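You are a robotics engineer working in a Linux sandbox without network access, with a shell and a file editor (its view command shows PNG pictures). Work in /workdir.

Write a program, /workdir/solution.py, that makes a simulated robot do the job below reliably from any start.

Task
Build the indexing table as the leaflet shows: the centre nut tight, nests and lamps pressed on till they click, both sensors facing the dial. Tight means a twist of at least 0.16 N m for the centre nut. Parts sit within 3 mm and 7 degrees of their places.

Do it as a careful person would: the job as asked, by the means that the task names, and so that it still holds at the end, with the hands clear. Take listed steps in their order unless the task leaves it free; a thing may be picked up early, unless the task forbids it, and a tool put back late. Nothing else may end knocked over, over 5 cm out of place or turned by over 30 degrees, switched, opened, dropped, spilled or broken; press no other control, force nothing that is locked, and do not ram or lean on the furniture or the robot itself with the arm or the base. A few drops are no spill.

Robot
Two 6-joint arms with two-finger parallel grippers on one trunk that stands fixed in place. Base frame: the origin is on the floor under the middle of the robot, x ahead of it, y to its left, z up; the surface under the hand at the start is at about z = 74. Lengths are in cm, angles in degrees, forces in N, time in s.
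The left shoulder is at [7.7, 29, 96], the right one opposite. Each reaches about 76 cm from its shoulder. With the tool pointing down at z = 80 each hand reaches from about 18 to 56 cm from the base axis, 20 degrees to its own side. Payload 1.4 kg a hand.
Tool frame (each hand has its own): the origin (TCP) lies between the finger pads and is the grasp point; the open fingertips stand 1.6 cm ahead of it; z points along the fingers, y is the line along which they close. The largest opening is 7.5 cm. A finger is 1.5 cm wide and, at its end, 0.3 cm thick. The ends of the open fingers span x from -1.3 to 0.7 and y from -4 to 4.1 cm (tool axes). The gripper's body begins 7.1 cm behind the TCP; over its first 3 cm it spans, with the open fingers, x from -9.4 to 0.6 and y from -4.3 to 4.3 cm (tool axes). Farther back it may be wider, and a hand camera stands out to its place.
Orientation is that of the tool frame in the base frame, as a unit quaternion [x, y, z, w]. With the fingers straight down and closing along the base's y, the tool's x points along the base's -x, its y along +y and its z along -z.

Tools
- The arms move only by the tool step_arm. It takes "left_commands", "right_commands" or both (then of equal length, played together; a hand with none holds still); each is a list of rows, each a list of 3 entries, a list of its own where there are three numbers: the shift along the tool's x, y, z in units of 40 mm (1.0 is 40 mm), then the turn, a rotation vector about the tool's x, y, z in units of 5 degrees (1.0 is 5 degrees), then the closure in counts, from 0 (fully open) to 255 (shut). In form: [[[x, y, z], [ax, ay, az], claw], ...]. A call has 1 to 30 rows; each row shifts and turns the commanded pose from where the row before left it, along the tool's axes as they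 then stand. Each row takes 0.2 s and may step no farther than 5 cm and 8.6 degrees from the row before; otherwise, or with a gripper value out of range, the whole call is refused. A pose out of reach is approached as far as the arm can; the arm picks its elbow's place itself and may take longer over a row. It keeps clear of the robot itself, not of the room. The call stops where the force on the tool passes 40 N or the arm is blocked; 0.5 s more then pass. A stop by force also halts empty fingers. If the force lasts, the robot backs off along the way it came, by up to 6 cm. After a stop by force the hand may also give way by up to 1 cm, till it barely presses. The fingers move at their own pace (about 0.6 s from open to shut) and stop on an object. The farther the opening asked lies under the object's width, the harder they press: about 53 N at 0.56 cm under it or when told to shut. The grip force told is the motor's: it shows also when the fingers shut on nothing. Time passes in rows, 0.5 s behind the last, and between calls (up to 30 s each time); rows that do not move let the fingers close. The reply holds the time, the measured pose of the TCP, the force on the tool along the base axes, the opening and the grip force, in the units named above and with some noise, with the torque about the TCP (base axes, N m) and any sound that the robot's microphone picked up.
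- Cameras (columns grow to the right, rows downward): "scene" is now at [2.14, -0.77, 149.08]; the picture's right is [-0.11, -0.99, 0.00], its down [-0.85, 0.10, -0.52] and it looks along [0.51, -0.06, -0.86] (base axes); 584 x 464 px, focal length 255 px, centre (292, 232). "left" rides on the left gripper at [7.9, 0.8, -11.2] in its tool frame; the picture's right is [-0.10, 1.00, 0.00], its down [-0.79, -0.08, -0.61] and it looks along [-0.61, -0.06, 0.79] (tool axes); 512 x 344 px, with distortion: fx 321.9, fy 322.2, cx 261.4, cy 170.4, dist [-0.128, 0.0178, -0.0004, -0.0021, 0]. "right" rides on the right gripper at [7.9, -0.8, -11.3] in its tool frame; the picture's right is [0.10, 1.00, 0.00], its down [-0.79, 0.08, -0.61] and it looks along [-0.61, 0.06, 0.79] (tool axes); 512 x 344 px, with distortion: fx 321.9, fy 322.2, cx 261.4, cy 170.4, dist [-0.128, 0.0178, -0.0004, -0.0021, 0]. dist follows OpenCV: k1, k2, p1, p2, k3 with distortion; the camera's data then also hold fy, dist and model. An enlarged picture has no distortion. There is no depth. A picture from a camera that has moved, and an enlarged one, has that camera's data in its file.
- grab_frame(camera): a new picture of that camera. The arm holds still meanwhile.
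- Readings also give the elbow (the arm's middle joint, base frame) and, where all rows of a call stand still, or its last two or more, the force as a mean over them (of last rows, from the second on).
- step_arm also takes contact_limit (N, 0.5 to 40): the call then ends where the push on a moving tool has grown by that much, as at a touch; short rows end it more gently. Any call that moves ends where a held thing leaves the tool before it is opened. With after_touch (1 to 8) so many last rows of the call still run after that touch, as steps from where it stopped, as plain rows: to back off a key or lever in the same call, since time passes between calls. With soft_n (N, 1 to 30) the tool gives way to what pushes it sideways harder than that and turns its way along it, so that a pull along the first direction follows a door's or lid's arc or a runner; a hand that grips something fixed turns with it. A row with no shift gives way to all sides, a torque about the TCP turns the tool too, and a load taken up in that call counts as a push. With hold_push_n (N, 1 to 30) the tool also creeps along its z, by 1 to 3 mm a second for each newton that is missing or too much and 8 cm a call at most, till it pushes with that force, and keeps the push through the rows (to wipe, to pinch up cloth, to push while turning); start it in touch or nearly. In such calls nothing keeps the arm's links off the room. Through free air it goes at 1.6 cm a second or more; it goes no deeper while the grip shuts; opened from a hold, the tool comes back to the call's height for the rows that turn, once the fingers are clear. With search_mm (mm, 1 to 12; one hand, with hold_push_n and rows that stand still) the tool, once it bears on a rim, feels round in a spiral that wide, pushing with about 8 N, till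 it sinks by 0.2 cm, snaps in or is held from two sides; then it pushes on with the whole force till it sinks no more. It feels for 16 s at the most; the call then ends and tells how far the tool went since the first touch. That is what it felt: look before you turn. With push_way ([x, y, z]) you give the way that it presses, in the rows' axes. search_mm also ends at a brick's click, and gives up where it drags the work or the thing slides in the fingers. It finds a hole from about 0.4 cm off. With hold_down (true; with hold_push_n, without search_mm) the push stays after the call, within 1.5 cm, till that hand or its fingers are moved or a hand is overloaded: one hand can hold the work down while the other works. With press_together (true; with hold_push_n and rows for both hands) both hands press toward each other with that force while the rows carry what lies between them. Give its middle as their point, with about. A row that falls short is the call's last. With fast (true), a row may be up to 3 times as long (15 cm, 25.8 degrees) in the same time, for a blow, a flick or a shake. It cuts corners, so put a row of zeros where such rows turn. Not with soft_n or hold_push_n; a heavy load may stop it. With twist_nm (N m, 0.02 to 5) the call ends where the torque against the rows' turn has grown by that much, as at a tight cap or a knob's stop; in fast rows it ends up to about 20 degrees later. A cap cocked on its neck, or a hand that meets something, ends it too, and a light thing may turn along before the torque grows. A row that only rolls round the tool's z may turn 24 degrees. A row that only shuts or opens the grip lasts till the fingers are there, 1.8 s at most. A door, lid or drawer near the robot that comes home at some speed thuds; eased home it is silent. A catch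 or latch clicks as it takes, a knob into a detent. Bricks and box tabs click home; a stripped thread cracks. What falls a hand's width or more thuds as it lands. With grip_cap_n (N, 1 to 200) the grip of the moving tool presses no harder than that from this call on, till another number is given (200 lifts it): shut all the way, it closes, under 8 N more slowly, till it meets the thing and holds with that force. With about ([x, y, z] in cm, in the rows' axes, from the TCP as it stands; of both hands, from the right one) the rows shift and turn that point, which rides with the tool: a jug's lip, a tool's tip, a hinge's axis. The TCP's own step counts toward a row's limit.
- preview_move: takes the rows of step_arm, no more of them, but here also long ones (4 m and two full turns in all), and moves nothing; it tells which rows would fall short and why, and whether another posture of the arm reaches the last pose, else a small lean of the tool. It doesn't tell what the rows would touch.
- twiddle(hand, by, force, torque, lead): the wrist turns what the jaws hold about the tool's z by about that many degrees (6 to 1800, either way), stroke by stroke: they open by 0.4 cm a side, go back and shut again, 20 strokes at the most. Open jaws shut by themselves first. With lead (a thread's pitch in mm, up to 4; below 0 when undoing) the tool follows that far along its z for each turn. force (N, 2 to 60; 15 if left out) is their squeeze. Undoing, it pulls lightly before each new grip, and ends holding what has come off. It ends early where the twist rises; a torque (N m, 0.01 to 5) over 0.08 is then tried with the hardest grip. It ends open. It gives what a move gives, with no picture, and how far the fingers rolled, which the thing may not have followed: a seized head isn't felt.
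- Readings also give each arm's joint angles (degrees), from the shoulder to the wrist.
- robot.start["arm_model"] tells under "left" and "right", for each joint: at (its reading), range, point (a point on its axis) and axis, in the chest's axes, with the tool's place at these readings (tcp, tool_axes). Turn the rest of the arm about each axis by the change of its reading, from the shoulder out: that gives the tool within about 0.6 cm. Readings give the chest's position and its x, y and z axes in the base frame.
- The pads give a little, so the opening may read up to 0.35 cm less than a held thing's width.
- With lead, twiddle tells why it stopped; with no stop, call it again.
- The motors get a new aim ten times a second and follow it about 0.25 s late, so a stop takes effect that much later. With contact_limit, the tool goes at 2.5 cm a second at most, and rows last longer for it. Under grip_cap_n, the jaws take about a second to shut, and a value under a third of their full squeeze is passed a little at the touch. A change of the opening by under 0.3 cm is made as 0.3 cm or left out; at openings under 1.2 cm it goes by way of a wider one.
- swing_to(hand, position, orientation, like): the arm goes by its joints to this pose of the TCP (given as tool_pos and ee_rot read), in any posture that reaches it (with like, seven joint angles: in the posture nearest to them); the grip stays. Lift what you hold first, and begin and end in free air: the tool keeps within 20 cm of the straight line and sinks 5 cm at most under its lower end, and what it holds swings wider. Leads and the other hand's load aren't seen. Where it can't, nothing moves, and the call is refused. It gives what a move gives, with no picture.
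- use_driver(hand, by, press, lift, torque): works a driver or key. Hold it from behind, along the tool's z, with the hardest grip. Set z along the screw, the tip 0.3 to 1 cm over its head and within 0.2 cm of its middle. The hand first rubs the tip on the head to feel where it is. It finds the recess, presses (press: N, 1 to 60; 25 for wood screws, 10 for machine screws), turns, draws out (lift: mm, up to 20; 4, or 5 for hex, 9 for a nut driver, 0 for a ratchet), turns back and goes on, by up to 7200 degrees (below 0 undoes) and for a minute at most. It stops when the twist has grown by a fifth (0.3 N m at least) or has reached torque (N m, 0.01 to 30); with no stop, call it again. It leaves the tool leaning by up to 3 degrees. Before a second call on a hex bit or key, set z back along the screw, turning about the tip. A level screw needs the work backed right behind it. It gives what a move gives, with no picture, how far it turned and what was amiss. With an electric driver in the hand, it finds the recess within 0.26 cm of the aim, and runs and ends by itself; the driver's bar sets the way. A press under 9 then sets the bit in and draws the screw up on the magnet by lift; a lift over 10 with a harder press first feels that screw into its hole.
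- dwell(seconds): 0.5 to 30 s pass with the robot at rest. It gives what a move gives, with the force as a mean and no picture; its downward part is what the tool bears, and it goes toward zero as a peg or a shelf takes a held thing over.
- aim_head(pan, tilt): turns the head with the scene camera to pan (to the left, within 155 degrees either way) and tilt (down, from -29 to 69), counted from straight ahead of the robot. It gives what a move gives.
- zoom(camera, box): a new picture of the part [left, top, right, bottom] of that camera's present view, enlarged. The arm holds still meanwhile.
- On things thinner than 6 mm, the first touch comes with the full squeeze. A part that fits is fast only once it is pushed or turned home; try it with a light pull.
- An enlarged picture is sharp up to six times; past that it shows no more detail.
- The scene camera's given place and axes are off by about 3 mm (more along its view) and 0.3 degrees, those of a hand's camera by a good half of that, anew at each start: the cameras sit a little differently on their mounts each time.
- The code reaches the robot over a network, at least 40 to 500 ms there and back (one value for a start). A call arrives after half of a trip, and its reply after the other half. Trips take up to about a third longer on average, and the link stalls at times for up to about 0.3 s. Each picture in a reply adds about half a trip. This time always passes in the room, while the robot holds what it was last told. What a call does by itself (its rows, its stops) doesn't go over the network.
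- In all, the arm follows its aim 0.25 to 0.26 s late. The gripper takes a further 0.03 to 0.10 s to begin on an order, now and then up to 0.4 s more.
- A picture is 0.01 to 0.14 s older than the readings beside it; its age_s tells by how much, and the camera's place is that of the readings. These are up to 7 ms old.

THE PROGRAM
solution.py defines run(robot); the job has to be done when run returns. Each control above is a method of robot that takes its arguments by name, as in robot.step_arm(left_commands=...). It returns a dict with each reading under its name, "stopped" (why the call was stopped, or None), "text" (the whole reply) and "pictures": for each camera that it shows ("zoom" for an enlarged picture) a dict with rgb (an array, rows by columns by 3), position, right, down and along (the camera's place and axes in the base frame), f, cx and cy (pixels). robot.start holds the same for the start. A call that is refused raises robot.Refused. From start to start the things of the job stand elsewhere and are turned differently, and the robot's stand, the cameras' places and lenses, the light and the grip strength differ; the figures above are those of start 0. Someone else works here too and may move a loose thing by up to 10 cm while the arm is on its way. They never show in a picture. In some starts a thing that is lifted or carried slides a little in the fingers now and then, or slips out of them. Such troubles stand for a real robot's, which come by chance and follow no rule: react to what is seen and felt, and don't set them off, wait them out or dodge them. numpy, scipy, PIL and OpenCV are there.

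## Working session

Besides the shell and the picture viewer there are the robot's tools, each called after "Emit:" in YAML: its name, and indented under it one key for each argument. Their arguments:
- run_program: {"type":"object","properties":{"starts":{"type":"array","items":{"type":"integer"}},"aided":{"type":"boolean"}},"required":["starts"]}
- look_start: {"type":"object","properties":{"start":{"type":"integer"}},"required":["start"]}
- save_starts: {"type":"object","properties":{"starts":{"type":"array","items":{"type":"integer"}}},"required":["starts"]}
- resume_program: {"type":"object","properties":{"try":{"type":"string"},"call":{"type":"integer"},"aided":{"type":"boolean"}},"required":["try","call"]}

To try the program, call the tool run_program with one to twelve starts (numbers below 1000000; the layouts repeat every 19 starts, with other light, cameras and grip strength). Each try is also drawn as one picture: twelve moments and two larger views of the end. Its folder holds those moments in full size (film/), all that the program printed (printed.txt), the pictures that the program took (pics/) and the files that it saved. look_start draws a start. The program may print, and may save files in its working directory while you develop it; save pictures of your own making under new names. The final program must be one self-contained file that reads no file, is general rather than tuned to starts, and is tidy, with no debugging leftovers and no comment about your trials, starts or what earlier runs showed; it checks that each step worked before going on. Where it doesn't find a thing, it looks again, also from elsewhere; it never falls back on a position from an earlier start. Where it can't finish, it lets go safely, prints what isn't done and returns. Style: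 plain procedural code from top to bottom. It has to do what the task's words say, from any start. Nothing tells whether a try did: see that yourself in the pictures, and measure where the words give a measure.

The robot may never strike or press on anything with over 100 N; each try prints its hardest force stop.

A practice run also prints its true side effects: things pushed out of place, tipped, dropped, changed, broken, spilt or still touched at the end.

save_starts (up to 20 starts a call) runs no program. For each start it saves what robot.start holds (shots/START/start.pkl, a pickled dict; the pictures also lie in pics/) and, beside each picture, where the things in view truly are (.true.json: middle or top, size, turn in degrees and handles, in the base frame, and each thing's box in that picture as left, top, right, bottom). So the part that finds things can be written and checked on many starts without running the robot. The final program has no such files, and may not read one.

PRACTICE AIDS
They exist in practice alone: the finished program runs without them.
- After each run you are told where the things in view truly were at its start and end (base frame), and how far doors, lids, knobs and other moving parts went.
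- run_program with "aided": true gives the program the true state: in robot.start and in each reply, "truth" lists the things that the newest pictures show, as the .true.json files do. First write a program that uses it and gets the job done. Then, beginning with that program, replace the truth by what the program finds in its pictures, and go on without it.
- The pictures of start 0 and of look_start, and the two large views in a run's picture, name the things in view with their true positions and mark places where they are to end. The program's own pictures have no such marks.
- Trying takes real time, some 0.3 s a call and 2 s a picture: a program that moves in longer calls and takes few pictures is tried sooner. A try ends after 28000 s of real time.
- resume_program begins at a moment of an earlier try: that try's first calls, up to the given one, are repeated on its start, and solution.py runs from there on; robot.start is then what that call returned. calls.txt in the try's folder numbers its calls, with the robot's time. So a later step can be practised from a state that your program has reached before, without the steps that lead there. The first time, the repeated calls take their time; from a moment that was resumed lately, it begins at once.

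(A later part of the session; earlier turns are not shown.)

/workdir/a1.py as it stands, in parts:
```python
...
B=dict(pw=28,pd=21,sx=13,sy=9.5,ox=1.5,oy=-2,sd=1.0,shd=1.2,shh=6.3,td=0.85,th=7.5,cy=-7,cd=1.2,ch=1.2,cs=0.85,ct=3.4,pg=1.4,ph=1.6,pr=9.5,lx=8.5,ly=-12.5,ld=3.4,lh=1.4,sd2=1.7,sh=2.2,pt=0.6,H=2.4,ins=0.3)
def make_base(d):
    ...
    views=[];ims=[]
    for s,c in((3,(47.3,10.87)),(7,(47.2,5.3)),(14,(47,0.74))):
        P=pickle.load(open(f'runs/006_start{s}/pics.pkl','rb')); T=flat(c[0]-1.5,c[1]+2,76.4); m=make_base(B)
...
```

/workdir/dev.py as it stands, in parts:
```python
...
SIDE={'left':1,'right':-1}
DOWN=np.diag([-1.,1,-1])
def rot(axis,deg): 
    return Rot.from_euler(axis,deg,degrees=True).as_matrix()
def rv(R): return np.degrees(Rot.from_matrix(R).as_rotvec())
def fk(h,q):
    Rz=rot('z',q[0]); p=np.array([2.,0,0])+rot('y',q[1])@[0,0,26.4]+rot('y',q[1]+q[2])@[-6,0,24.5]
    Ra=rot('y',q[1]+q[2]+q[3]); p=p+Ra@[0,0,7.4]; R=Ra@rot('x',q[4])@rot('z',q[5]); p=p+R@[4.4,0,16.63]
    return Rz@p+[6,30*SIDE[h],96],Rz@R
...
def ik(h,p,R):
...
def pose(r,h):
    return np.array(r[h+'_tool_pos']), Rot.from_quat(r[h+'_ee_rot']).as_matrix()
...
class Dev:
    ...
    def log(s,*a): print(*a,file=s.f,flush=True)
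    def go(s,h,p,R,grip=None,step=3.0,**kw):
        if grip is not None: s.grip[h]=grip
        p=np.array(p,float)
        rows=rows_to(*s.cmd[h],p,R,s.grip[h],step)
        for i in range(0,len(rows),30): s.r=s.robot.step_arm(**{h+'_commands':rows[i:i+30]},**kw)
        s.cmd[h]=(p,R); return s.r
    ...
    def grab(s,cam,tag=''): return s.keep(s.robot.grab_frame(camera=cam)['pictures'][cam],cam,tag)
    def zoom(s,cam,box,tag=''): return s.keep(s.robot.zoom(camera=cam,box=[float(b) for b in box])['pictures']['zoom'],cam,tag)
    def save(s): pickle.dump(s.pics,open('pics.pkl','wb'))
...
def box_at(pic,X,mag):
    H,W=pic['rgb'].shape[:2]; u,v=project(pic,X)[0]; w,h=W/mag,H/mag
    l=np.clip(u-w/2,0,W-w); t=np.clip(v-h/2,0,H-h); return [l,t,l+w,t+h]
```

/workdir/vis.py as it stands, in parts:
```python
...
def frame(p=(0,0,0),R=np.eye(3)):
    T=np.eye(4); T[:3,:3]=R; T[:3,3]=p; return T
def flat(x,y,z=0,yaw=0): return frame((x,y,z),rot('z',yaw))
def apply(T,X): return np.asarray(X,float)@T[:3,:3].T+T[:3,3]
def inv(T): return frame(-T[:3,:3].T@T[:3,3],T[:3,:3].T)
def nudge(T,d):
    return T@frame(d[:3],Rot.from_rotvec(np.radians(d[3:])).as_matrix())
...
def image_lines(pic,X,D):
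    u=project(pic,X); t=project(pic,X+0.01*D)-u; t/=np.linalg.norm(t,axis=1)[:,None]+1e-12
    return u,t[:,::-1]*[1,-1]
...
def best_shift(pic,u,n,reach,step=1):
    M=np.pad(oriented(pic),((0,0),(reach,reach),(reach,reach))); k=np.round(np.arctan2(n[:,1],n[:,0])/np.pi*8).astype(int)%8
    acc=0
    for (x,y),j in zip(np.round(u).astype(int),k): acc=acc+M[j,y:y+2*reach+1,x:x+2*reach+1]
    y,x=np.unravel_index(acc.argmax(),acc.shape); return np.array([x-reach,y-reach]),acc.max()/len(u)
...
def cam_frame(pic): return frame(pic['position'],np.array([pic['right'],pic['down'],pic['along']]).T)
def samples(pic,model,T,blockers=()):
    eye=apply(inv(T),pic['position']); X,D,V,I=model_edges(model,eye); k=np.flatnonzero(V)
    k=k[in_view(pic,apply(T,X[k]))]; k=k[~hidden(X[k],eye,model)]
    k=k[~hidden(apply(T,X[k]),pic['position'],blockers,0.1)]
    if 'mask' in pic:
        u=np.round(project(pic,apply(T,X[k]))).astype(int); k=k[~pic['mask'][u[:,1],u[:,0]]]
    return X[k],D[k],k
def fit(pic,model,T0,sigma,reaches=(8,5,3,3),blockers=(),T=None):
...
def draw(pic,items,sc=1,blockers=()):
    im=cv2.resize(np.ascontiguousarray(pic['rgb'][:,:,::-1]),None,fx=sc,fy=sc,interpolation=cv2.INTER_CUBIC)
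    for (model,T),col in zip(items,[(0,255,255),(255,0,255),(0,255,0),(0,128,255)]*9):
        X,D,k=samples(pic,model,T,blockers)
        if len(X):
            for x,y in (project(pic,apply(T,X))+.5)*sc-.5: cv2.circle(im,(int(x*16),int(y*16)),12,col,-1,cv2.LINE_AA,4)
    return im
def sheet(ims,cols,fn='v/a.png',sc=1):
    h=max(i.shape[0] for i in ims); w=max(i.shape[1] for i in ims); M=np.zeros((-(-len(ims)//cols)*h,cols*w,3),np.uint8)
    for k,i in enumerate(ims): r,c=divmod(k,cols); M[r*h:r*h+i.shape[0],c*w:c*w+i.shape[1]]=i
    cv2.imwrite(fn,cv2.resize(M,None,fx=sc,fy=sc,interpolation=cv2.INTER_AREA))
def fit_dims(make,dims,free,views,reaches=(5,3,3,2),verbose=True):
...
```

View /workdir/v/a.png

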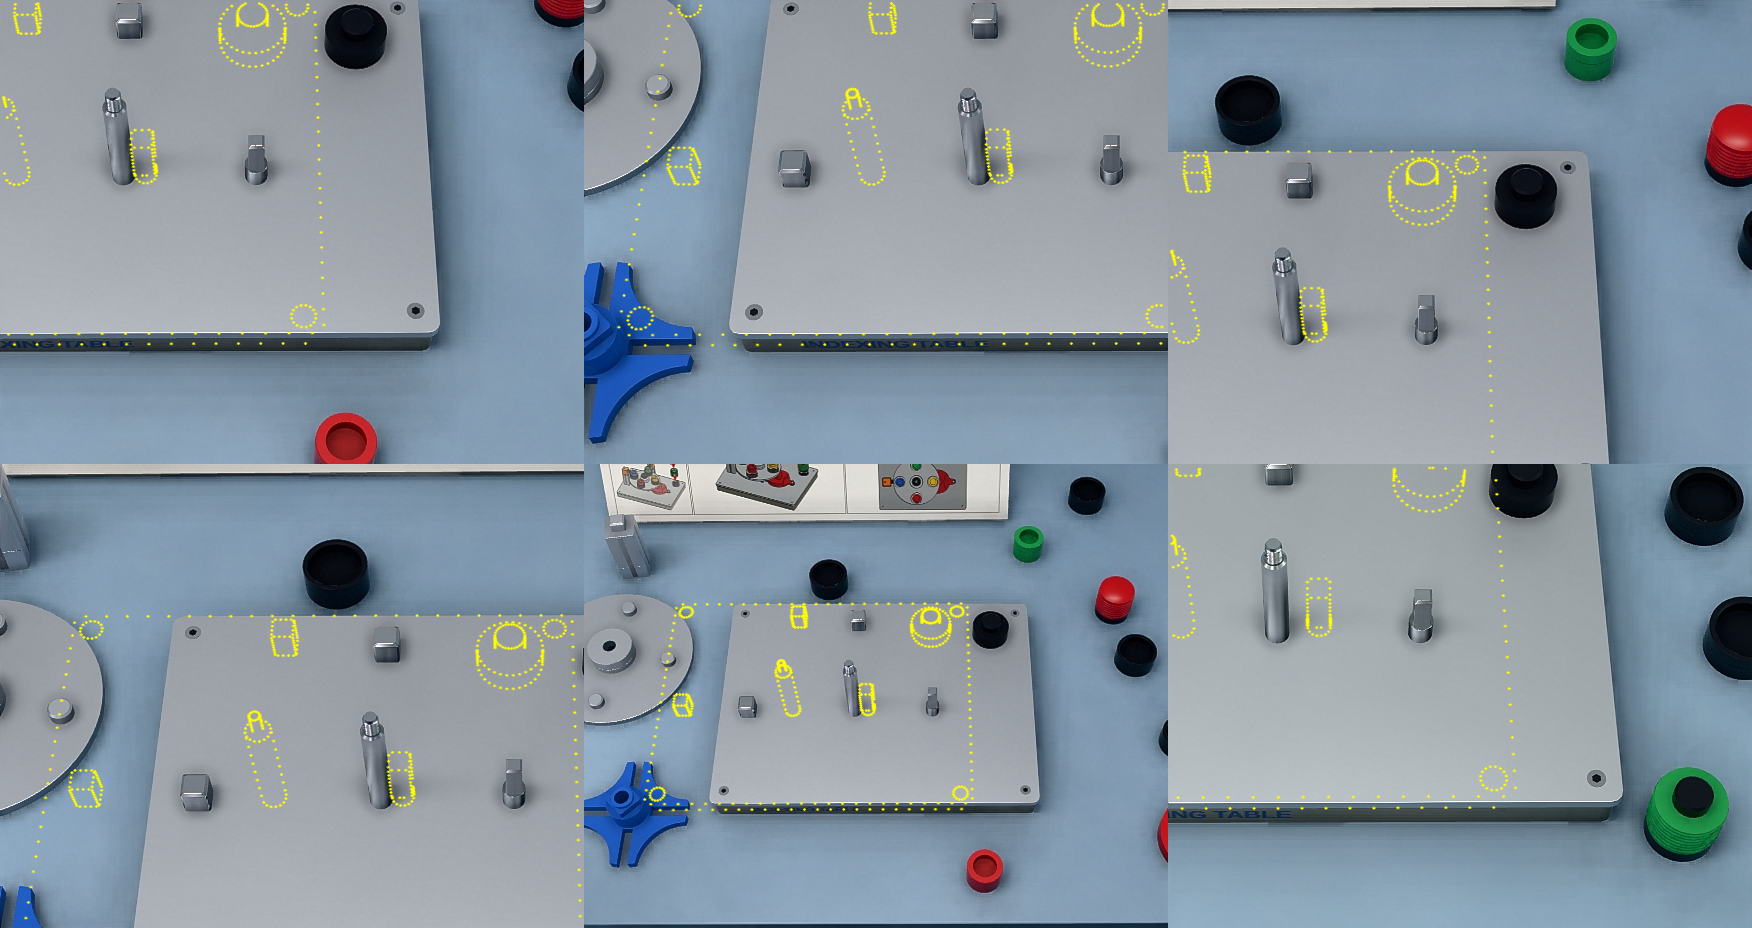

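```bash
cd /workdir; sed -i 's/((3,(47.3,10.87)),(7,(47.2,5.3)),(14,(47,0.74)))/((14,(47.3,10.87)),(3,(47.2,5.3)),(7,(47,0.74)))/' a1.py; python3 a1.py
cat > a2.py <<'EOF'
from a1 import *
B.update(pw=28.3,pd=21.25)
m=make_base(B); data=[]; ims=[]
for s,c in((14,(47.3,10.87)),(3,(47.2,5.3)),(7,(47,0.74))):
    P=pickle.load(open(f'runs/006_start{s}/pics.pkl','rb')); T=flat(c[0]-1.5,c[1]+2,76.4)
    pic=[p for p in P if p['tag']=='scall'][0]; T,q,r=fit(pic,m,T,[1,1,.01,.01,.01,3],(10,6,4,3))
    cal=[p for p in P if p['tag']=='cal']
    for h in SIDE:
        ps=[p for p in cal if p['cam']==h]
        mx=np.percentile([p['rgb'].max(2) for p in ps],85,axis=0); mask=cv2.dilate((mx<85).astype('uint8'),np.ones((9,9)))>0
        for pic in ps:
            pic['mask']=mask; best=None
            C=cam_frame(pic)
            for roll in(-6,-3,0,3,6):
                T1=C@frame(R=rot('z',roll))@inv(C)@T
                X,D,k=samples(pic,m,T1); u,n=image_lines(pic,apply(T1,X),D@T1[:3,:3].T); sh,sc=best_shift(pic,u,n,45)
                T1=C@frame(R=rot('y',np.degrees(sh[0]/340))@rot('x',-np.degrees(sh[1]/340)))@inv(C)@T1
                T1,q,r=fit(pic,m,T1,[2,2,2,5,5,5],(12,8,5,3,3,2))
                if best is None or q>best[1]: best=(T1,q,r)
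            T1,q,r=best
            tool=frame(*pose(pic['r'],h)); true=T@inv(T1)@tool; E=inv(tool)@true
            data.append(dict(s=s,h=h,pic=pic,T1=T1,T=T,q=q,read=tool,true=true))
            if s==7 and h=='left' or q<0.4: print(s,h,round(q,2),round(r,2),E[:3,3],rv(E[:3,:3]),ik(h,tool[:3,3],tool[:3,:3])[0].round())
            pic.pop('oriented')
pickle.dump(data,open('cal.pkl','wb'))
sheet([draw(d['pic'],[(m,d['T1'])]) for d in data[::16]][:6],3)
EOF
python3 a2.py
```

```text
[45.94 12.75 76.4 ] 0.5394736842105263 0.9435946454704592
[45.68  7.2  76.4 ] 0.5572519083969466 0.9526525319376709
[45.64  2.62 76.4 ] 0.5695488721804511 0.7436847640427675
pw=28.382(0.011) pd=21.400(0.015) sy=9.492(0.008) ox=1.478(0.006) oy=-2.001(0.005) sd=0.902(0.007) shd=1.184(0.005) shh=6.535(0.016) td=0.716(0.006) th=7.700(0.015) cy=-6.999(0.004) cd=1.199(0.005) ch=1.252(0.016) cs=0.846(0.005) ct=3.301(0.014) pg=1.387(0.005) ph=1.464(0.011) pr=9.607(0.006) lx=8.494(0.011) ly=-12.497(0.006) ld=3.356(0.007) lh=1.394(0.017) sd2=1.809(0.009) sh=2.118(0.015) H=2.260(0.019)
7 left 0.79 0.43 [ 0.29 -0.15 -0.02] [-2.04  0.34 -0.71] [-32.  37.  70.  67.   1.  39.]
7 left 0.82 0.57 [-0.43  0.58  0.05] [ 0.16 -2.16 -0.77] [-48.  45.  66.  70. -24. -84.]
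7 left 0.8 0.47 [ 0.04 -0.53 -0.13] [-1.51  1.38 -0.29] [-27.  33.  84.  49.  12.  65.]
7 left 0.8 0.4 [0.02 0.39 0.06] [-2.03 -1.04 -0.77] [-35.  43.  58.  74.  -1. -18.]
7 left 0.83 0.5 [ 0.07 -0.38 -0.07] [-1.59  1.46 -0.25] [-18.  28.  94.  48.  26.  59.]
7 left 0.79 0.4 [ 0.53 -0.17  0.02] [-2.19  0.34 -0.09] [-25.  30.  85.  55.  20.  45.]
7 left 0.85 0.36 [-0.1   0.52  0.01] [-0.73 -2.41 -0.77] [-53.  50.  59.  64. -29. -68.]
7 left 0.83 0.39 [ 0.07 -0.49  0.05] [-1.76  1.38 -0.35] [-27.  47.  63.  62.  19.  58.]
7 left 0.79 0.52 [-0.17  0.53  0.19] [-0.61 -2.48 -0.63] [-50.  55.  41.  80. -20. -71.]
7 left 0.83 0.45 [ 0.14  0.27 -0.34] [-1.66 -1.42 -0.48] [-47.  21. 105.  30. -16. -27.]
7 left 0.87 0.31 [ 0.07 -0.39  0.03] [-1.91  0.76 -0.3 ] [-38.  48.  60.  68.   0.  46.]
7 left 0.77 0.56 [-0.38  0.66 -0.06] [-0.04 -2.16 -0.87] [-48.  38.  75.  60. -25. -82.]
7 left 0.75 0.59 [-0.39  0.69  0.08] [-0.2  -2.38 -0.56] [-40.  38.  77.  56.  -9. -74.]
7 left 0.83 0.44 [ 0.31 -0.28  0.1 ] [-2.19  0.4  -0.26] [-28.  46.  65.  65.  11.  45.]
7 left 0.79 0.49 [-0.03  0.47 -0.21] [-1.82 -1.17 -0.66] [-41.  25.  99.  37. -13. -27.]
7 left 0.82 0.37 [ 0.17 -0.29 -0.33] [-1.87  0.79 -0.24] [-21.  20. 111.  24.  24.  44.]
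7 left 0.79 0.39 [-0.12  0.6  -0.03] [-1.48 -1.83 -0.71] [-41.  36.  83.  47.  -4. -44.]
7 left 0.82 0.39 [ 0.06 -0.5   0.03] [-2.19  0.63 -0.52] [-33.  57.  38.  81.   2.  48.]
7 left 0.78 0.53 [-0.19  0.55  0.1 ] [-0.6  -2.37 -0.7 ] [-49.  57.  42.  75. -23. -69.]
7 left 0.81 0.28 [-0.03 -0.46  0.13] [-1.85  1.17 -0.42] [-33.  44.  61.  76.   3.  62.]
7 left 0.8 0.35 [ 0.1  -0.36  0.03] [-1.75  1.39 -0.71] [-33.  52.  55.  73.   2.  60.]
7 left 0.82 0.54 [-0.35  0.66 -0.04] [-0.01 -2.25 -0.63] [-51.  55.  46.  69. -26. -81.]
```

View /workdir/v/a.png

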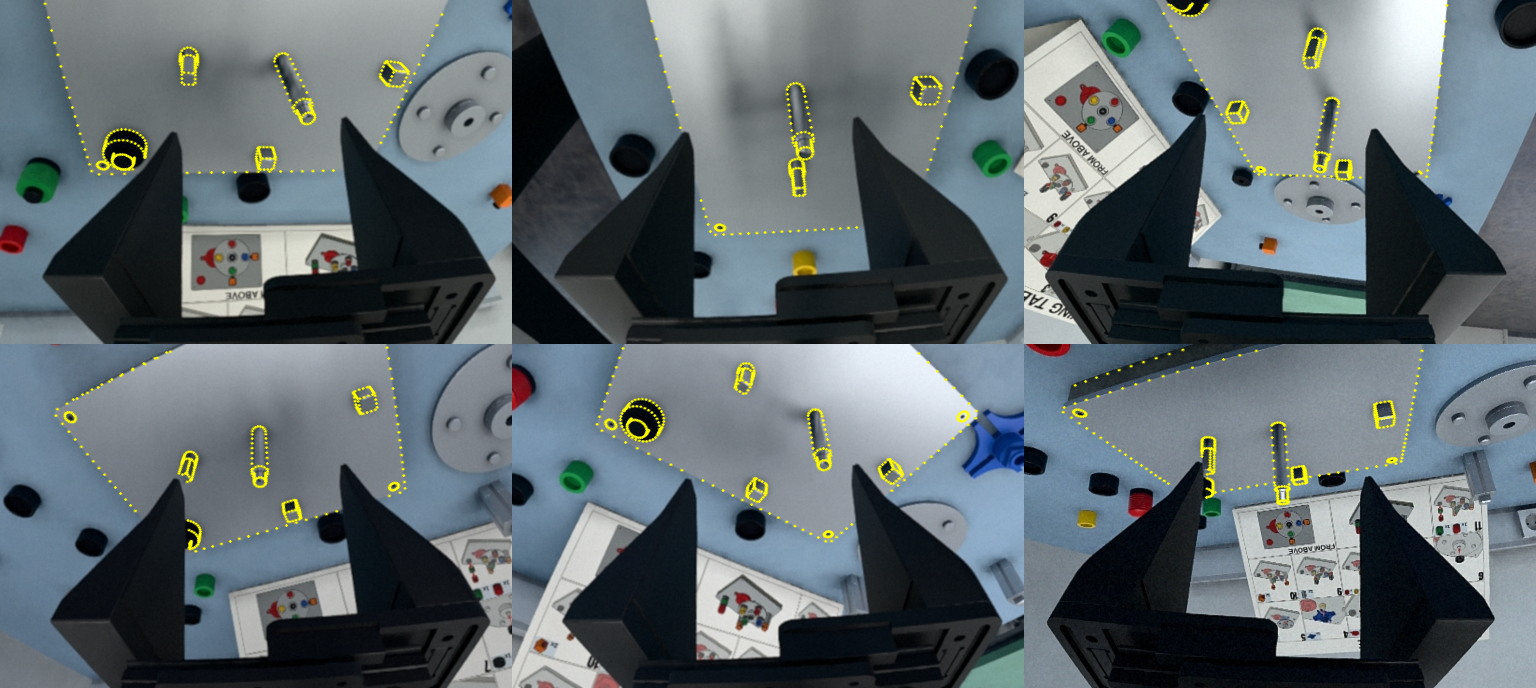

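```bash
cd /workdir; cat > a3.py <<'EOF'
from a1 import *
B.update(pw=28.4,pd=21.4,sd=.9,shh=6.5,td=.72,th=7.7,ct=3.3,ph=1.5,pr=9.6,sd2=1.8,sh=2.1)
data=pickle.load(open('cal.pkl','rb'))
views=[[d['pic'],d['T1'],[2,2,2,5,5,5]] for d in data]
d=fit_dims(make_base,B,[k for k in B if k not in('sx','pt','ins')],views,(3,2,2))
for x,v in zip(data,views):
    x['T1']=v[1]; x['true']=x['T']@inv(v[1])@x['read']; x['cmd']=x['pic']['cmd']; x['camT']=inv(x['read'])@cam_frame(x['pic']); del x['pic']
pickle.dump(data,open('cal2.pkl','wb'))
EOF
python3 a3.py
cat > a4.py <<'EOF'
from vis import *
from scipy.optimize import least_squares
data=pickle.load(open('cal2.pkl','rb'))
for s in(14,3,7):
  for h in SIDE:
    ds=[d for d in data if d['s']==s and d['h']==h]
    Q=np.array([ik(h,d['read'][:3,3],d['read'][:3,:3])[0] for d in ds]); QC=np.array([ik(h,*d['cmd'])[0] for d in ds])
    S=np.sign(np.diff(np.r_[QC[:1],QC],axis=0))
    def res(x,mode):
        out=[]
        for d,q,sg in zip(ds,Q,S):
            qq=q+x[:6]+(sg*x[18:24] if mode>0 else 0)
            if mode>1: 
                p,R=fk(h,q); rr=np.hypot(p[0]-6,p[1]-30*SIDE[h]); qq=qq+x[24:30]*np.array([0,rr-45,rr-26.4*np.sin(np.radians(q[1]))-25,(rr-26.4*np.sin(np.radians(q[1]))-25.2*np.sin(np.radians(q[1]+q[2]-BEND))),q[4]/3,0])/10
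            T=nudge(np.eye(4),np.r_[x[6:9],0,0,x[11]])@frame(*fk(h,qq))@nudge(np.eye(4),x[12:18])
            E=inv(T)@d['true']; out.append(np.r_[E[:3,3]/0.05,rv(E[:3,:3])/0.15])
        return np.r_[np.ravel(out),x[:6]/3,x[6:9]/.7,x[9:12]/.3,x[12:15]/.15,x[15:18]/.2,x[18:30]/1]
    for mode in(0,1,2):
        r=least_squares(res,np.zeros(30),args=(mode,),loss='soft_l1'); e=r.fun[:6*len(ds)].reshape(-1,6).std(0)*np.r_[[.05]*3,[.15]*3]
        print(s,h,mode,'rms',e.round(3),'off',r.x[:6],*(('w',r.x[6:9],'cam',r.x[12:18]) if mode==0 else ('bl',r.x[18:24]) if mode==1 else ('g',r.x[24:30])))
    print('   lag',np.median((QC-Q)*S,0)[:],'bias',np.mean(QC-Q-S*np.median((QC-Q)*S,0),0))
EOF
python3 a4.py
```

```text
pw=28.249(0.009) pd=21.307(0.008) sy=9.505(0.005) ox=1.491(0.003) oy=-1.982(0.003) sd=0.551(0.005) shd=1.145(0.003) shh=6.508(0.005) td=0.731(0.003) th=7.688(0.004) cy=-6.969(0.003) cd=1.162(0.003) ch=1.220(0.007) cs=0.824(0.002) ct=3.280(0.005) pg=1.335(0.002) ph=1.448(0.004) pr=9.553(0.004) lx=8.473(0.005) ly=-12.444(0.004) ld=3.308(0.003) lh=1.385(0.005) sd2=1.765(0.005) sh=2.075(0.004) H=2.727(0.010)
14 left 0 rms [0.07 0.19 0.06 0.47 0.12 0.17] off [ 0.58 -0.59  1.34  1.51  0.64  3.5 ] w [ 0.93  0.36 -0.15] cam [-0.29  0.09  0.15  0.05 -0.09 -0.  ]
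14 left 1 rms [0.05 0.17 0.04 0.47 0.11 0.17] off [ 0.7  -0.3   0.99  1.57  0.63  3.61] bl [-0.15 -0.04  0.02 -0.   -0.03 -0.06]
14 left 2 rms [0.05 0.17 0.04 0.47 0.1  0.16] off [ 0.72 -0.46  0.68  2.02  0.62  3.63] g [-0.    0.18 -0.06  0.31  0.09  0.  ]
   lag [0.17 0.62 0.3  0.16 0.33 0.35] bias [-0.03  0.23 -0.42  0.21 -0.01 -0.04]
14 right 0 rms [0.2  0.15 0.25 0.58 0.28 0.45] off [ 0.68 -0.08 -0.2  -2.97  1.89 -0.85] w [-1.32  0.87 -0.4 ] cam [-0.4  -0.07  0.14 -0.05 -0.12  0.  ]
14 right 1 rms [0.2  0.11 0.25 0.56 0.28 0.43] off [ 0.69  0.24 -0.38 -3.08  1.92 -0.84] bl [-0.17  0.    0.    0.   -0.07 -0.03]
14 right 2 rms [0.2  0.11 0.23 0.58 0.27 0.43] off [ 0.7   0.16 -0.81 -2.86  1.97 -0.83] g [-0.    0.16  0.31  0.   -0.05  0.  ]
   lag [0.23 0.7  0.04 0.18 0.19 0.21] bias [-0.14  0.26 -0.52  0.31  0.03  0.04]
3 left 0 rms [0.07 0.07 0.08 0.12 0.12 0.12] off [-0.16 -0.22  0.9   0.41 -0.97 -1.09] w [0.19 0.14 0.03] cam [-0.02  0.11  0.   -0.15 -0.07 -0.02]
3 left 1 rms [0.05 0.05 0.06 0.11 0.08 0.11] off [-0.12  0.1   0.47  0.54 -0.99 -1.07] bl [-0.15 -0.06 -0.01 -0.03 -0.07 -0.07]
3 left 2 rms [0.05 0.04 0.05 0.1  0.08 0.1 ] off [-0.09 -0.16  0.32  0.88 -1.   -1.04] g [-0.    0.21  0.04  0.23  0.06  0.  ]
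   lag [0.19 0.77 0.31 0.26 0.27 0.29] bias [-0.03  0.16 -0.41  0.33 -0.05  0.02]
3 right 0 rms [0.05 0.07 0.07 0.09 0.07 0.1 ] off [ 0.5  -0.32  0.56 -1.74  1.79 -2.04] w [-0.86  0.53 -0.17] cam [-0.17  0.06  0.09 -0.29 -0.1  -0.01]
3 right 1 rms [0.03 0.03 0.05 0.06 0.07 0.07] off [ 0.54  0.04  0.12 -1.64  1.8  -1.99] bl [-0.12  0.01  0.03 -0.   -0.07 -0.05]
3 right 2 rms [0.03 0.02 0.04 0.06 0.05 0.07] off [ 0.53  0.13 -0.27 -1.51  1.84 -1.98] g [ 0.    0.12  0.39 -0.11 -0.04  0.  ]
   lag [0.14 0.68 0.39 0.38 0.28 0.17] bias [ 0.    0.19 -0.38  0.35  0.06 -0.05]
7 left 0 rms [0.07 0.06 0.11 0.09 0.07 0.13] off [-0.28  0.25  0.03 -0.71 -2.12 -0.74] w [-0.9   0.29 -0.06] cam [-0.54  0.09 -0.1  -0.28 -0.21 -0.01]
7 left 1 rms [0.05 0.04 0.09 0.09 0.07 0.11] off [-0.31  0.36  0.02 -0.81 -2.13 -0.78] bl [-0.14  0.05  0.03 -0.01 -0.02 -0.05]
7 left 2 rms [0.05 0.03 0.07 0.1  0.07 0.1 ] off [-0.29  0.36 -0.17 -0.72 -2.14 -0.76] g [ 0.    0.19  0.41 -0.21  0.13  0.  ]
   lag [ 0.17  0.42  0.02 -0.01  0.36  0.35] bias [-0.05  0.18 -0.24  0.1  -0.12  0.09]
7 right 0 rms [0.07 0.07 0.11 0.08 0.11 0.16] off [-0.13 -0.02  0.5  -0.89 -0.41 -5.93] w [-0.74  0.82  0.  ] cam [-0.43  0.02  0.29 -0.14 -0.14 -0.01]
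7 right 1 rms [0.04 0.04 0.1  0.07 0.11 0.12] off [ 0.14  0.04 -0.1  -0.35 -0.37 -5.64] bl [-0.13  0.09  0.07 -0.03 -0.04 -0.08]
7 right 2 rms [0.05 0.04 0.08 0.07 0.11 0.12] off [ 0.14  0.22 -0.35 -0.42 -0.32 -5.64] g [ 0.    0.34  0.38 -0.08 -0.    0.  ]
   lag [0.15 0.59 0.24 0.23 0.25 0.28] bias [-0.1   0.03 -0.06 -0.06  0.04 -0.03]
```

```bash
cd /workdir
cat > e3.py <<'EOF'
def run(robot):
    D=Dev(robot); out=[]
    D.go('left',[22,48,100],DOWN); D.go('right',[22,-48,100],DOWN)
    for h in SIDE:
        R0=rot('z',-40*SIDE[h])@DOWN; p0=np.array([45,5*SIDE[h],88.]); D.go(h,p0,R0); q0=ik(h,p0,R0)[0]
        amp=np.array([.5,1.5,1.5,1,1,1])
        for a in np.r_[np.linspace(0,1,5),np.linspace(1,-1,17),np.linspace(-1,1,17),-1,1,0.5,-.5,.5,-.4,.4,-.3,.3,-.2,.2,0]:
            q=q0+a*amp; r=D.go(h,*fk(h,q)); out.append((h,q-q0,ik(h,*pose(r,h))[0]-q0,r[h+'_wrist_force'],r['time_s']))
        D.go(h,[22,48*SIDE[h],100],DOWN)
    pickle.dump(out,open('fr.pkl','wb'))
    # finger views
    D.go('left',[40,12,92],rot('z',-30)@DOWN)
    for g in(0,100,180,255):
        D.go('left',*D.cmd['left'],grip=g); D.r=robot.dwell(seconds=1); D.grab('left','fing'); D.log(g,D.r['left_finger_gap'])
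    D.go('left',[40,12,92],rot('z',-30)@DOWN,grip=0)
    D.go('right',[34,-14,96],rot('z',80)@rot('y',-50)@DOWN)
    for yaw in(-90,-45,0,30):
        D.go('left',[40,10,90],rot('z',yaw)@DOWN); pic=D.grab('right','side'); D.zoom('right',box_at(pic,[40,10,93],2),'side')
    sc=D.grab('scene'); D.zoom('scene',box_at(sc,[40,10,98],3),'side')
    D.save()
EOF
cat dev.py e3.py > solution.py
```

```text
(no output)
```

Emit:
run_program:
  starts: [7]
  aided: true

```text
start 7: the program ran to its end; ended at 141 s after 137 calls; force stops 0; side effects: none; picture: runs/007_start7/film.png
truly, at the start (base frame, cm): short bush middle [62.8, -21.2, 74.6], turned -5.0 degrees; tall bush middle [48.5, 46.2, 74.9], turned 120.0 degrees; drive crank middle [34.7, -27.3, 75.4], turned -38.0 degrees; star wheel middle [60.8, 18.5, 75.8], turned -140.0 degrees; dial plate middle [64.8, 36.7, 75.1], turned -30.0 degrees; red workpiece middle [55.5, -45.6, 75.2], turned -148.0 degrees; yellow workpiece middle [32.0, -41.0, 75.2], turned 109.0 degrees; green workpiece middle [38.3, -46.6, 75.2], turned 141.0 degrees; blue workpiece middle [60.2, -35.9, 75.2], turned -28.0 degrees; sensor post middle [36.9, 30.2, 77.6], turned 13.0 degrees; light sensor middle [34.3, 41.1, 75.4], turned 116.0 degrees; sensor post middle [45.6, 17.2, 77.6], turned 44.0 degrees; light sensor middle [48.3, 32.2, 75.4], turned 170.0 degrees; centre nut middle [39.2, 49.4, 74.8], turned 14.0 degrees; dial nest middle [54.7, -20.3, 74.9], turned 168.0 degrees; dial nest middle [47.6, -48.0, 74.9], turned -164.0 degrees
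truly, at the end (base frame, cm): short bush middle [62.8, -21.2, 74.6], turned -5.0 degrees; tall bush middle [48.5, 46.2, 74.9], turned 120.0 degrees; drive crank middle [34.7, -27.3, 75.4], turned -38.0 degrees; star wheel middle [60.8, 18.5, 75.8], turned -140.0 degrees; dial plate middle [64.8, 36.7, 75.1], turned -30.0 degrees; red workpiece middle [55.5, -45.6, 75.2], turned -148.0 degrees; yellow workpiece middle [32.0, -41.0, 75.2], turned 109.0 degrees; green workpiece middle [38.3, -46.6, 75.2], turned 141.0 degrees; blue workpiece middle [60.2, -35.9, 75.2], turned -28.0 degrees; sensor post middle [36.9, 30.2, 77.6], turned 13.0 degrees; light sensor middle [34.3, 41.1, 75.4], turned 116.0 degrees; sensor post middle [45.6, 17.2, 77.6], turned 44.0 degrees; light sensor middle [48.3, 32.2, 75.4], turned 170.0 degrees; centre nut middle [39.2, 49.4, 74.8], turned 14.0 degrees; dial nest middle [54.7, -20.3, 74.9], turned 168.0 degrees; dial nest middle [47.6, -48.0, 74.9], turned -164.0 degrees
```

```bash
cd /workdir; d=$(ls -d runs/* | tail -1); cat $d/log.txt; python3 - $d <<'EOF'
import sys
from vis import *
d=sys.argv[1]
out=pickle.load(open(d+'/fr.pkl','rb'))
ims=[]
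for h in SIDE:
    C=np.array([o[1] for o in out if o[0]==h]); Q=np.array([o[2] for o in out if o[0]==h])
    for j in range(6):
        im=np.full((200,290,3),255,np.uint8); a=np.abs(C[:,j]).max()
        for A,col in((C,(200,0,0)),(Q,(0,0,255))):
            cv2.polylines(im,[np.c_[np.arange(len(C))*5.5,100-A[:,j]/a*90].astype(np.int32)],False,col,1,cv2.LINE_AA)
        cv2.putText(im,f'{h} J{j+1} {a:.1f}',(60,12),0,.45,(0,0,0),1); ims.append(im)
sheet(ims,6,'v/b.png')
P=pickle.load(open(d+'/pics.pkl','rb'))
sheet([p['rgb'][:,:,::-1] for p in P if p['tag']=='fing']+[p['rgb'][:,:,::-1] for p in P if p['tag']=='side' and 'dist' not in p],3)
EOF
```

```text
0 7.51
100 4.61
180 2.2
255 0.0
```

View /workdir/v/b.png

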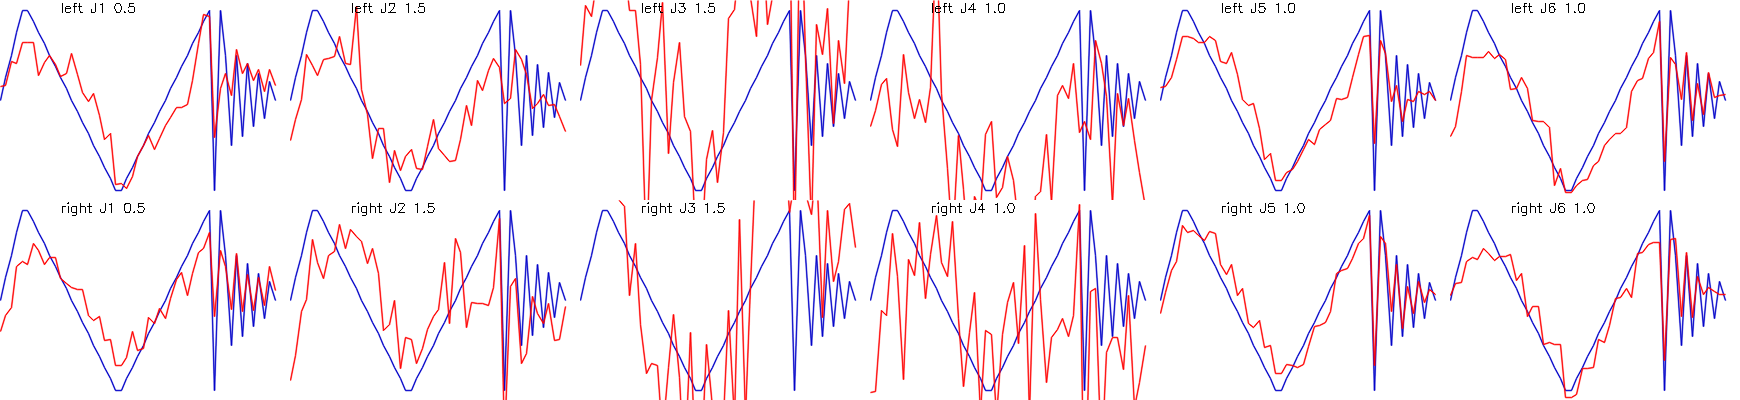

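View /workdir/v/a.png

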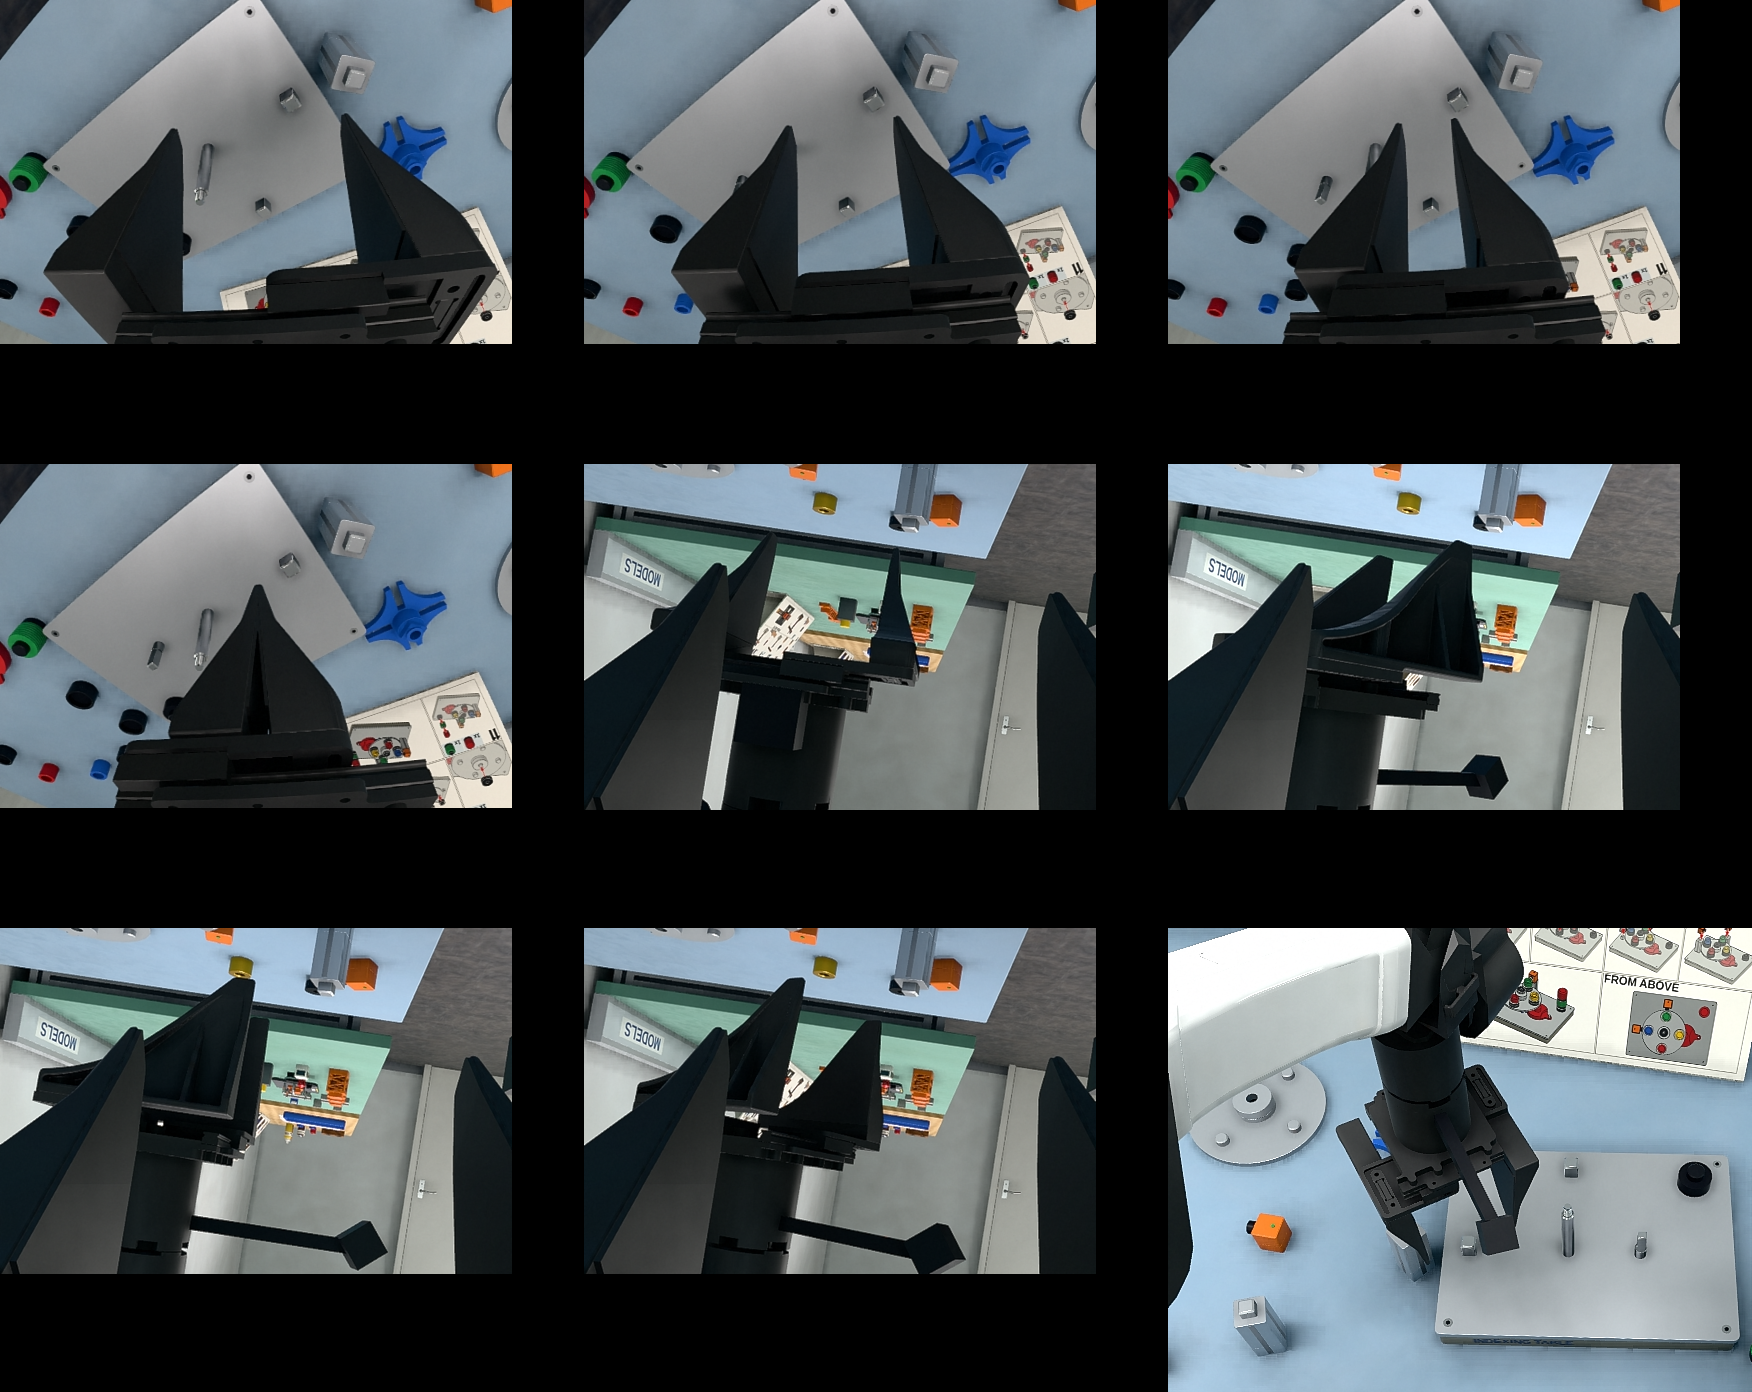

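```bash
cd /workdir; python3 - <<'EOF'
from vis import *
out=pickle.load(open('runs/007_start7/fr.pkl','rb'))
h='left'; R0=rot('z',-40)@DOWN; p0=np.array([45,5,88.]); q0,d=ik(h,p0,R0); print(q0,d)
for o in out[:40]:
    pc,Rc=fk(h,q0+o[1]); p,R=fk(h,q0+o[2]); print(o[1][1].round(2),o[2],p-pc,rv(R@Rc.T),o[3],o[4])
EOF
```

```text
[-33.3   65.15  27.33  87.52   0.     6.7 ] 51.26277980133672
0.0 [ 0.08 -0.67  0.57 -0.29  0.14 -0.41] [ 0.01 -0.02  0.29] [-0.33 -0.24  0.48] [0.0, 0.5, 0.1] 7.0
0.38 [ 0.08 -0.32  1.58 -0.12  0.15 -0.29] [-0.16  0.05  0.08] [0.17 0.06 0.5 ] [-3.8, 2.8, -0.5] 7.9
0.75 [0.22 0.01 1.4  0.17 0.25 0.1 ] [ 0.03 -0.    0.31] [-0.01 -0.48  0.36] [-3.9, 1.6, -0.1] 8.8
1.12 [0.2  0.75 1.97 0.24 0.44 0.49] [-0.06 -0.05 -0.05] [ 0.24 -0.21  0.07] [-3.9, 3.0, -1.3] 9.7
1.5 [ 0.32  0.57  3.35 -0.33  0.71  0.48] [-0.01 -0.1  -0.05] [ 0.06 -0.51  0.32] [1.8, -1.7, 0.3] 10.7
1.5 [ 0.32  0.4   3.71 -0.51  0.71  0.47] [-0.03 -0.09 -0.06] [ 0.06 -0.51  0.32] [0.6, -1.4, -0.3] 11.6
1.31 [0.32 0.68 2.3  0.51 0.68 0.47] [-0.12 -0.01  0.12] [ 0.18 -0.12  0.27] [-2.0, 1.5, -0.7] 12.5
1.12 [0.13 0.69 2.02 0.08 0.64 0.54] [-0.07 -0.17 -0.04] [-0.01 -0.24 -0.03] [3.1, -1.5, 0.5] 13.4
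0.94 [ 0.21  0.73  2.26 -0.2   0.64  0.46] [-0.13 -0.04 -0.37] [0.15 0.25 0.06] [-0.2, -0.2, 0.3] 14.2
0.75 [0.24 1.05 1.49 0.   0.7  0.5 ] [-0.11 -0.   -0.53] [0.13 0.56 0.  ] [3.3, -1.9, -0.4] 15.4
0.56 [ 0.2   0.6   1.49 -0.24  0.66  0.45] [-0.09 -0.02 -0.41] [-0.05  0.45 -0.06] [1.2, -0.8, 0.9] 16.3
0.38 [0.13 0.59 0.59 0.14 0.42 0.12] [-0.08 -0.01 -0.25] [0.03 0.36 0.14] [-1.4, 2.2, -1.2] 17.1
0.19 [ 0.14  1.55 -2.67  1.84  0.41  0.13] [ 0.01 -0.03  0.08] [-0.11  0.35  0.08] [-1.9, 0.8, -0.5] 18.0
0.0 [ 0.26  0.17 -0.01  0.07  0.52  0.25] [ 0.    0.09 -0.13] [-0.31  0.48  0.01] [1.9, -0.8, 0.2] 18.9
-0.19 [ 0.14 -0.25  0.71 -0.76  0.28  0.12] [ 0.02  0.07 -0.32] [-0.23  0.39 -0.05] [-1.8, 0.7, 0.0] 19.8
-0.38 [ 0.04 -0.98  1.62 -1.59  0.01 -0.23] [ 0.01  0.06 -0.35] [-0.19  0.19  0.14] [1.1, -0.2, 0.0] 20.7
-0.56 [-0.01 -0.47 -0.88 -0.39 -0.06 -0.24] [ 0.12 -0.    0.04] [-0.39 -0.04  0.03] [3.6, -2.5, 0.3] 21.7
-0.75 [ 0.03 -0.47  0.3  -0.99 -0.04 -0.23] [-0.08  0.2  -0.64] [0.08 0.94 0.01] [-3.7, 3.1, -1.0] 22.6
-0.94 [-0.09 -1.37  0.95 -1.86 -0.31 -0.31] [ 0.03  0.12 -0.44] [-0.13  0.35 -0.1 ] [3.2, -2.3, -1.9] 23.5
-1.12 [-0.22 -0.84 -0.28 -1.08 -0.66 -0.95] [-0.1   0.17 -0.56] [0.36 0.72 0.35] [-2.9, 2.0, -1.7] 24.4
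-1.31 [-0.18 -1.17 -0.53 -1.23 -0.6  -0.76] [-0.03  0.18 -0.43] [0.1  0.63 0.12] [-4.2, 2.7, -0.7] 25.2
-1.5 [-0.47 -0.94 -2.23 -0.38 -0.89 -1.03] [-0.08  0.05 -0.13] [0.15 0.43 0.06] [-1.8, 2.1, -0.7] 26.1
-1.5 [-0.46 -0.83 -2.49 -0.24 -0.89 -1.03] [-0.07  0.05 -0.12] [0.15 0.43 0.06] [-0.2, 0.5, -0.4] 27.0
-1.31 [-0.49 -1.15 -1.   -1.08 -0.8  -0.95] [-0.07 -0.04 -0.26] [0.09 0.27 0.02] [-3.5, 2.7, -0.7] 27.9
-1.12 [-0.43 -1.15 -0.52 -0.97 -0.77 -0.89] [-0.11  0.02 -0.22] [0.21 0.29 0.09] [-5.4, 3.6, -1.1] 28.9
-0.94 [-0.31 -0.77 -1.38 -0.63 -0.69 -0.89] [ 0.1  -0.07  0.03] [-0.11 -0.27  0.27] [-0.2, -0.4, 0.7] 29.7
-0.75 [-0.25 -0.33 -0.54 -0.89 -0.55 -0.73] [ 0.03 -0.02 -0.44] [0.17 0.18 0.23] [3.7, -3.3, 0.2] 30.6
-0.56 [-0.2  -0.81  1.36 -1.39 -0.44 -0.68] [-0.16  0.09 -0.58] [0.41 0.52 0.29] [-2.8, 2.1, -1.3] 31.9
-0.38 [-0.28 -0.92  1.5  -1.17 -0.5  -0.5 ] [-0.18  0.03 -0.32] [0.43 0.21 0.11] [-1.3, 1.6, -1.2] 32.7
-0.19 [-0.21 -1.02  2.38 -1.75 -0.33 -0.44] [-0.1  -0.03 -0.39] [ 0.23 -0.02  0.17] [-0.2, -0.6, 0.0] 33.6
0.0 [-0.14 -1.01  1.92 -1.07 -0.28 -0.37] [-0.08 -0.02  0.02] [ 0.14 -0.29  0.23] [-0.4, -1.9, 0.0] 34.5
0.19 [-0.1  -0.66  1.73 -1.02 -0.22 -0.37] [ 0.02 -0.1   0.02] [ 0.05 -0.57  0.33] [3.7, -3.1, 0.5] 35.4
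0.38 [-0.04 -0.1   1.06 -0.38  0.02 -0.31] [ 0.02 -0.14  0.07] [-0.03 -0.48  0.39] [3.2, -1.9, 0.1] 36.2
0.56 [-0.04 -0.42  3.08 -1.13  0.01  0.09] [-0.13 -0.03 -0.25] [ 0.33 -0.18  0.04] [-3.2, 3.0, -0.6] 37.1
0.75 [-0.03  0.33  1.26  0.05  0.03  0.22] [ 0.01 -0.13  0.11] [ 0.2  -0.56 -0.01] [2.8, -1.2, 0.5] 38.0
0.94 [0.11 0.16 1.74 0.16 0.25 0.24] [-0.02 -0.09  0.28] [ 0.09 -0.58  0.16] [-1.0, 0.0, -0.1] 38.9
1.12 [0.31 0.49 2.2  0.02 0.5  0.46] [ 0.02 -0.02  0.05] [ 0.06 -0.39  0.22] [1.6, -1.0, 1.0] 39.7
1.31 [0.48 0.69 2.51 0.4  0.7  0.52] [-0.08  0.11  0.03] [ 0.22 -0.02  0.38] [-2.3, 0.8, -0.2] 40.6
1.5 [ 0.46  0.55  3.53 -0.36  0.72  0.87] [ 0.03  0.04 -0.09] [ 0.09 -0.4   0.07] [3.2, -2.5, 0.3] 41.5
-1.5 [-0.21 -0.07 -2.64 -0.24 -0.49 -0.68] [-0.04  0.17 -0.67] [ 0.17  1.15 -0.06] [-1.6, 1.4, -1.2] 42.5
```

```bash
cd /workdir; cat > e3.py <<'EOF'
def run(robot):
    D=Dev(robot); out=[]
    h='left'; R0=rot('z',-40)@rot('y',-12)@DOWN; p0=np.array([45,3,82.]); p0[2]=88; D.go(h,p0,R0); q0=ik(h,p0,R0)[0]; D.log(q0)
    def rep(tag,p): 
        P,R=pose(D.r,h); D.log(tag,(P-p)*10,ik(h,P,R)[0]-ik(h,p,R0)[0],D.r[h+'_wrist_force'],D.r['time_s'])
    for k in range(5):
        D.go(h,p0+[0,0,3],R0); D.go(h,p0,R0,step=1); rep('down',p0)
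    for k in range(3):
        D.go(h,p0+[0,0,3],R0); D.go(h,p0,R0,step=.2); rep('slow',p0)
    for k in range(3):
        D.r=robot.dwell(seconds=3); rep('dwell',p0)
    for k in range(1,9):
        D.go(h,p0-[0,0,.1*k],R0); rep('dz',p0-[0,0,.1*k])
    D.go(h,p0,R0)
    for k in list(range(1,7))+list(range(5,-7,-1)):
        D.go(h,p0+[0.08*k,-.06*k,0],R0); rep('dr %d'%k,p0+[0.08*k,-.06*k,0])
    for k in range(3):
        D.go(h,p0+[0,0,3],R0); D.r=robot.swing_to(hand=h,position=list(p0),orientation=list(Rot.from_matrix(R0).as_quat())); D.cmd[h]=(p0,R0); rep('swing',p0)
    D.log(D.r['text'][-300:])
EOF
cat dev.py e3.py > solution.py
```

```text
(no output)
```

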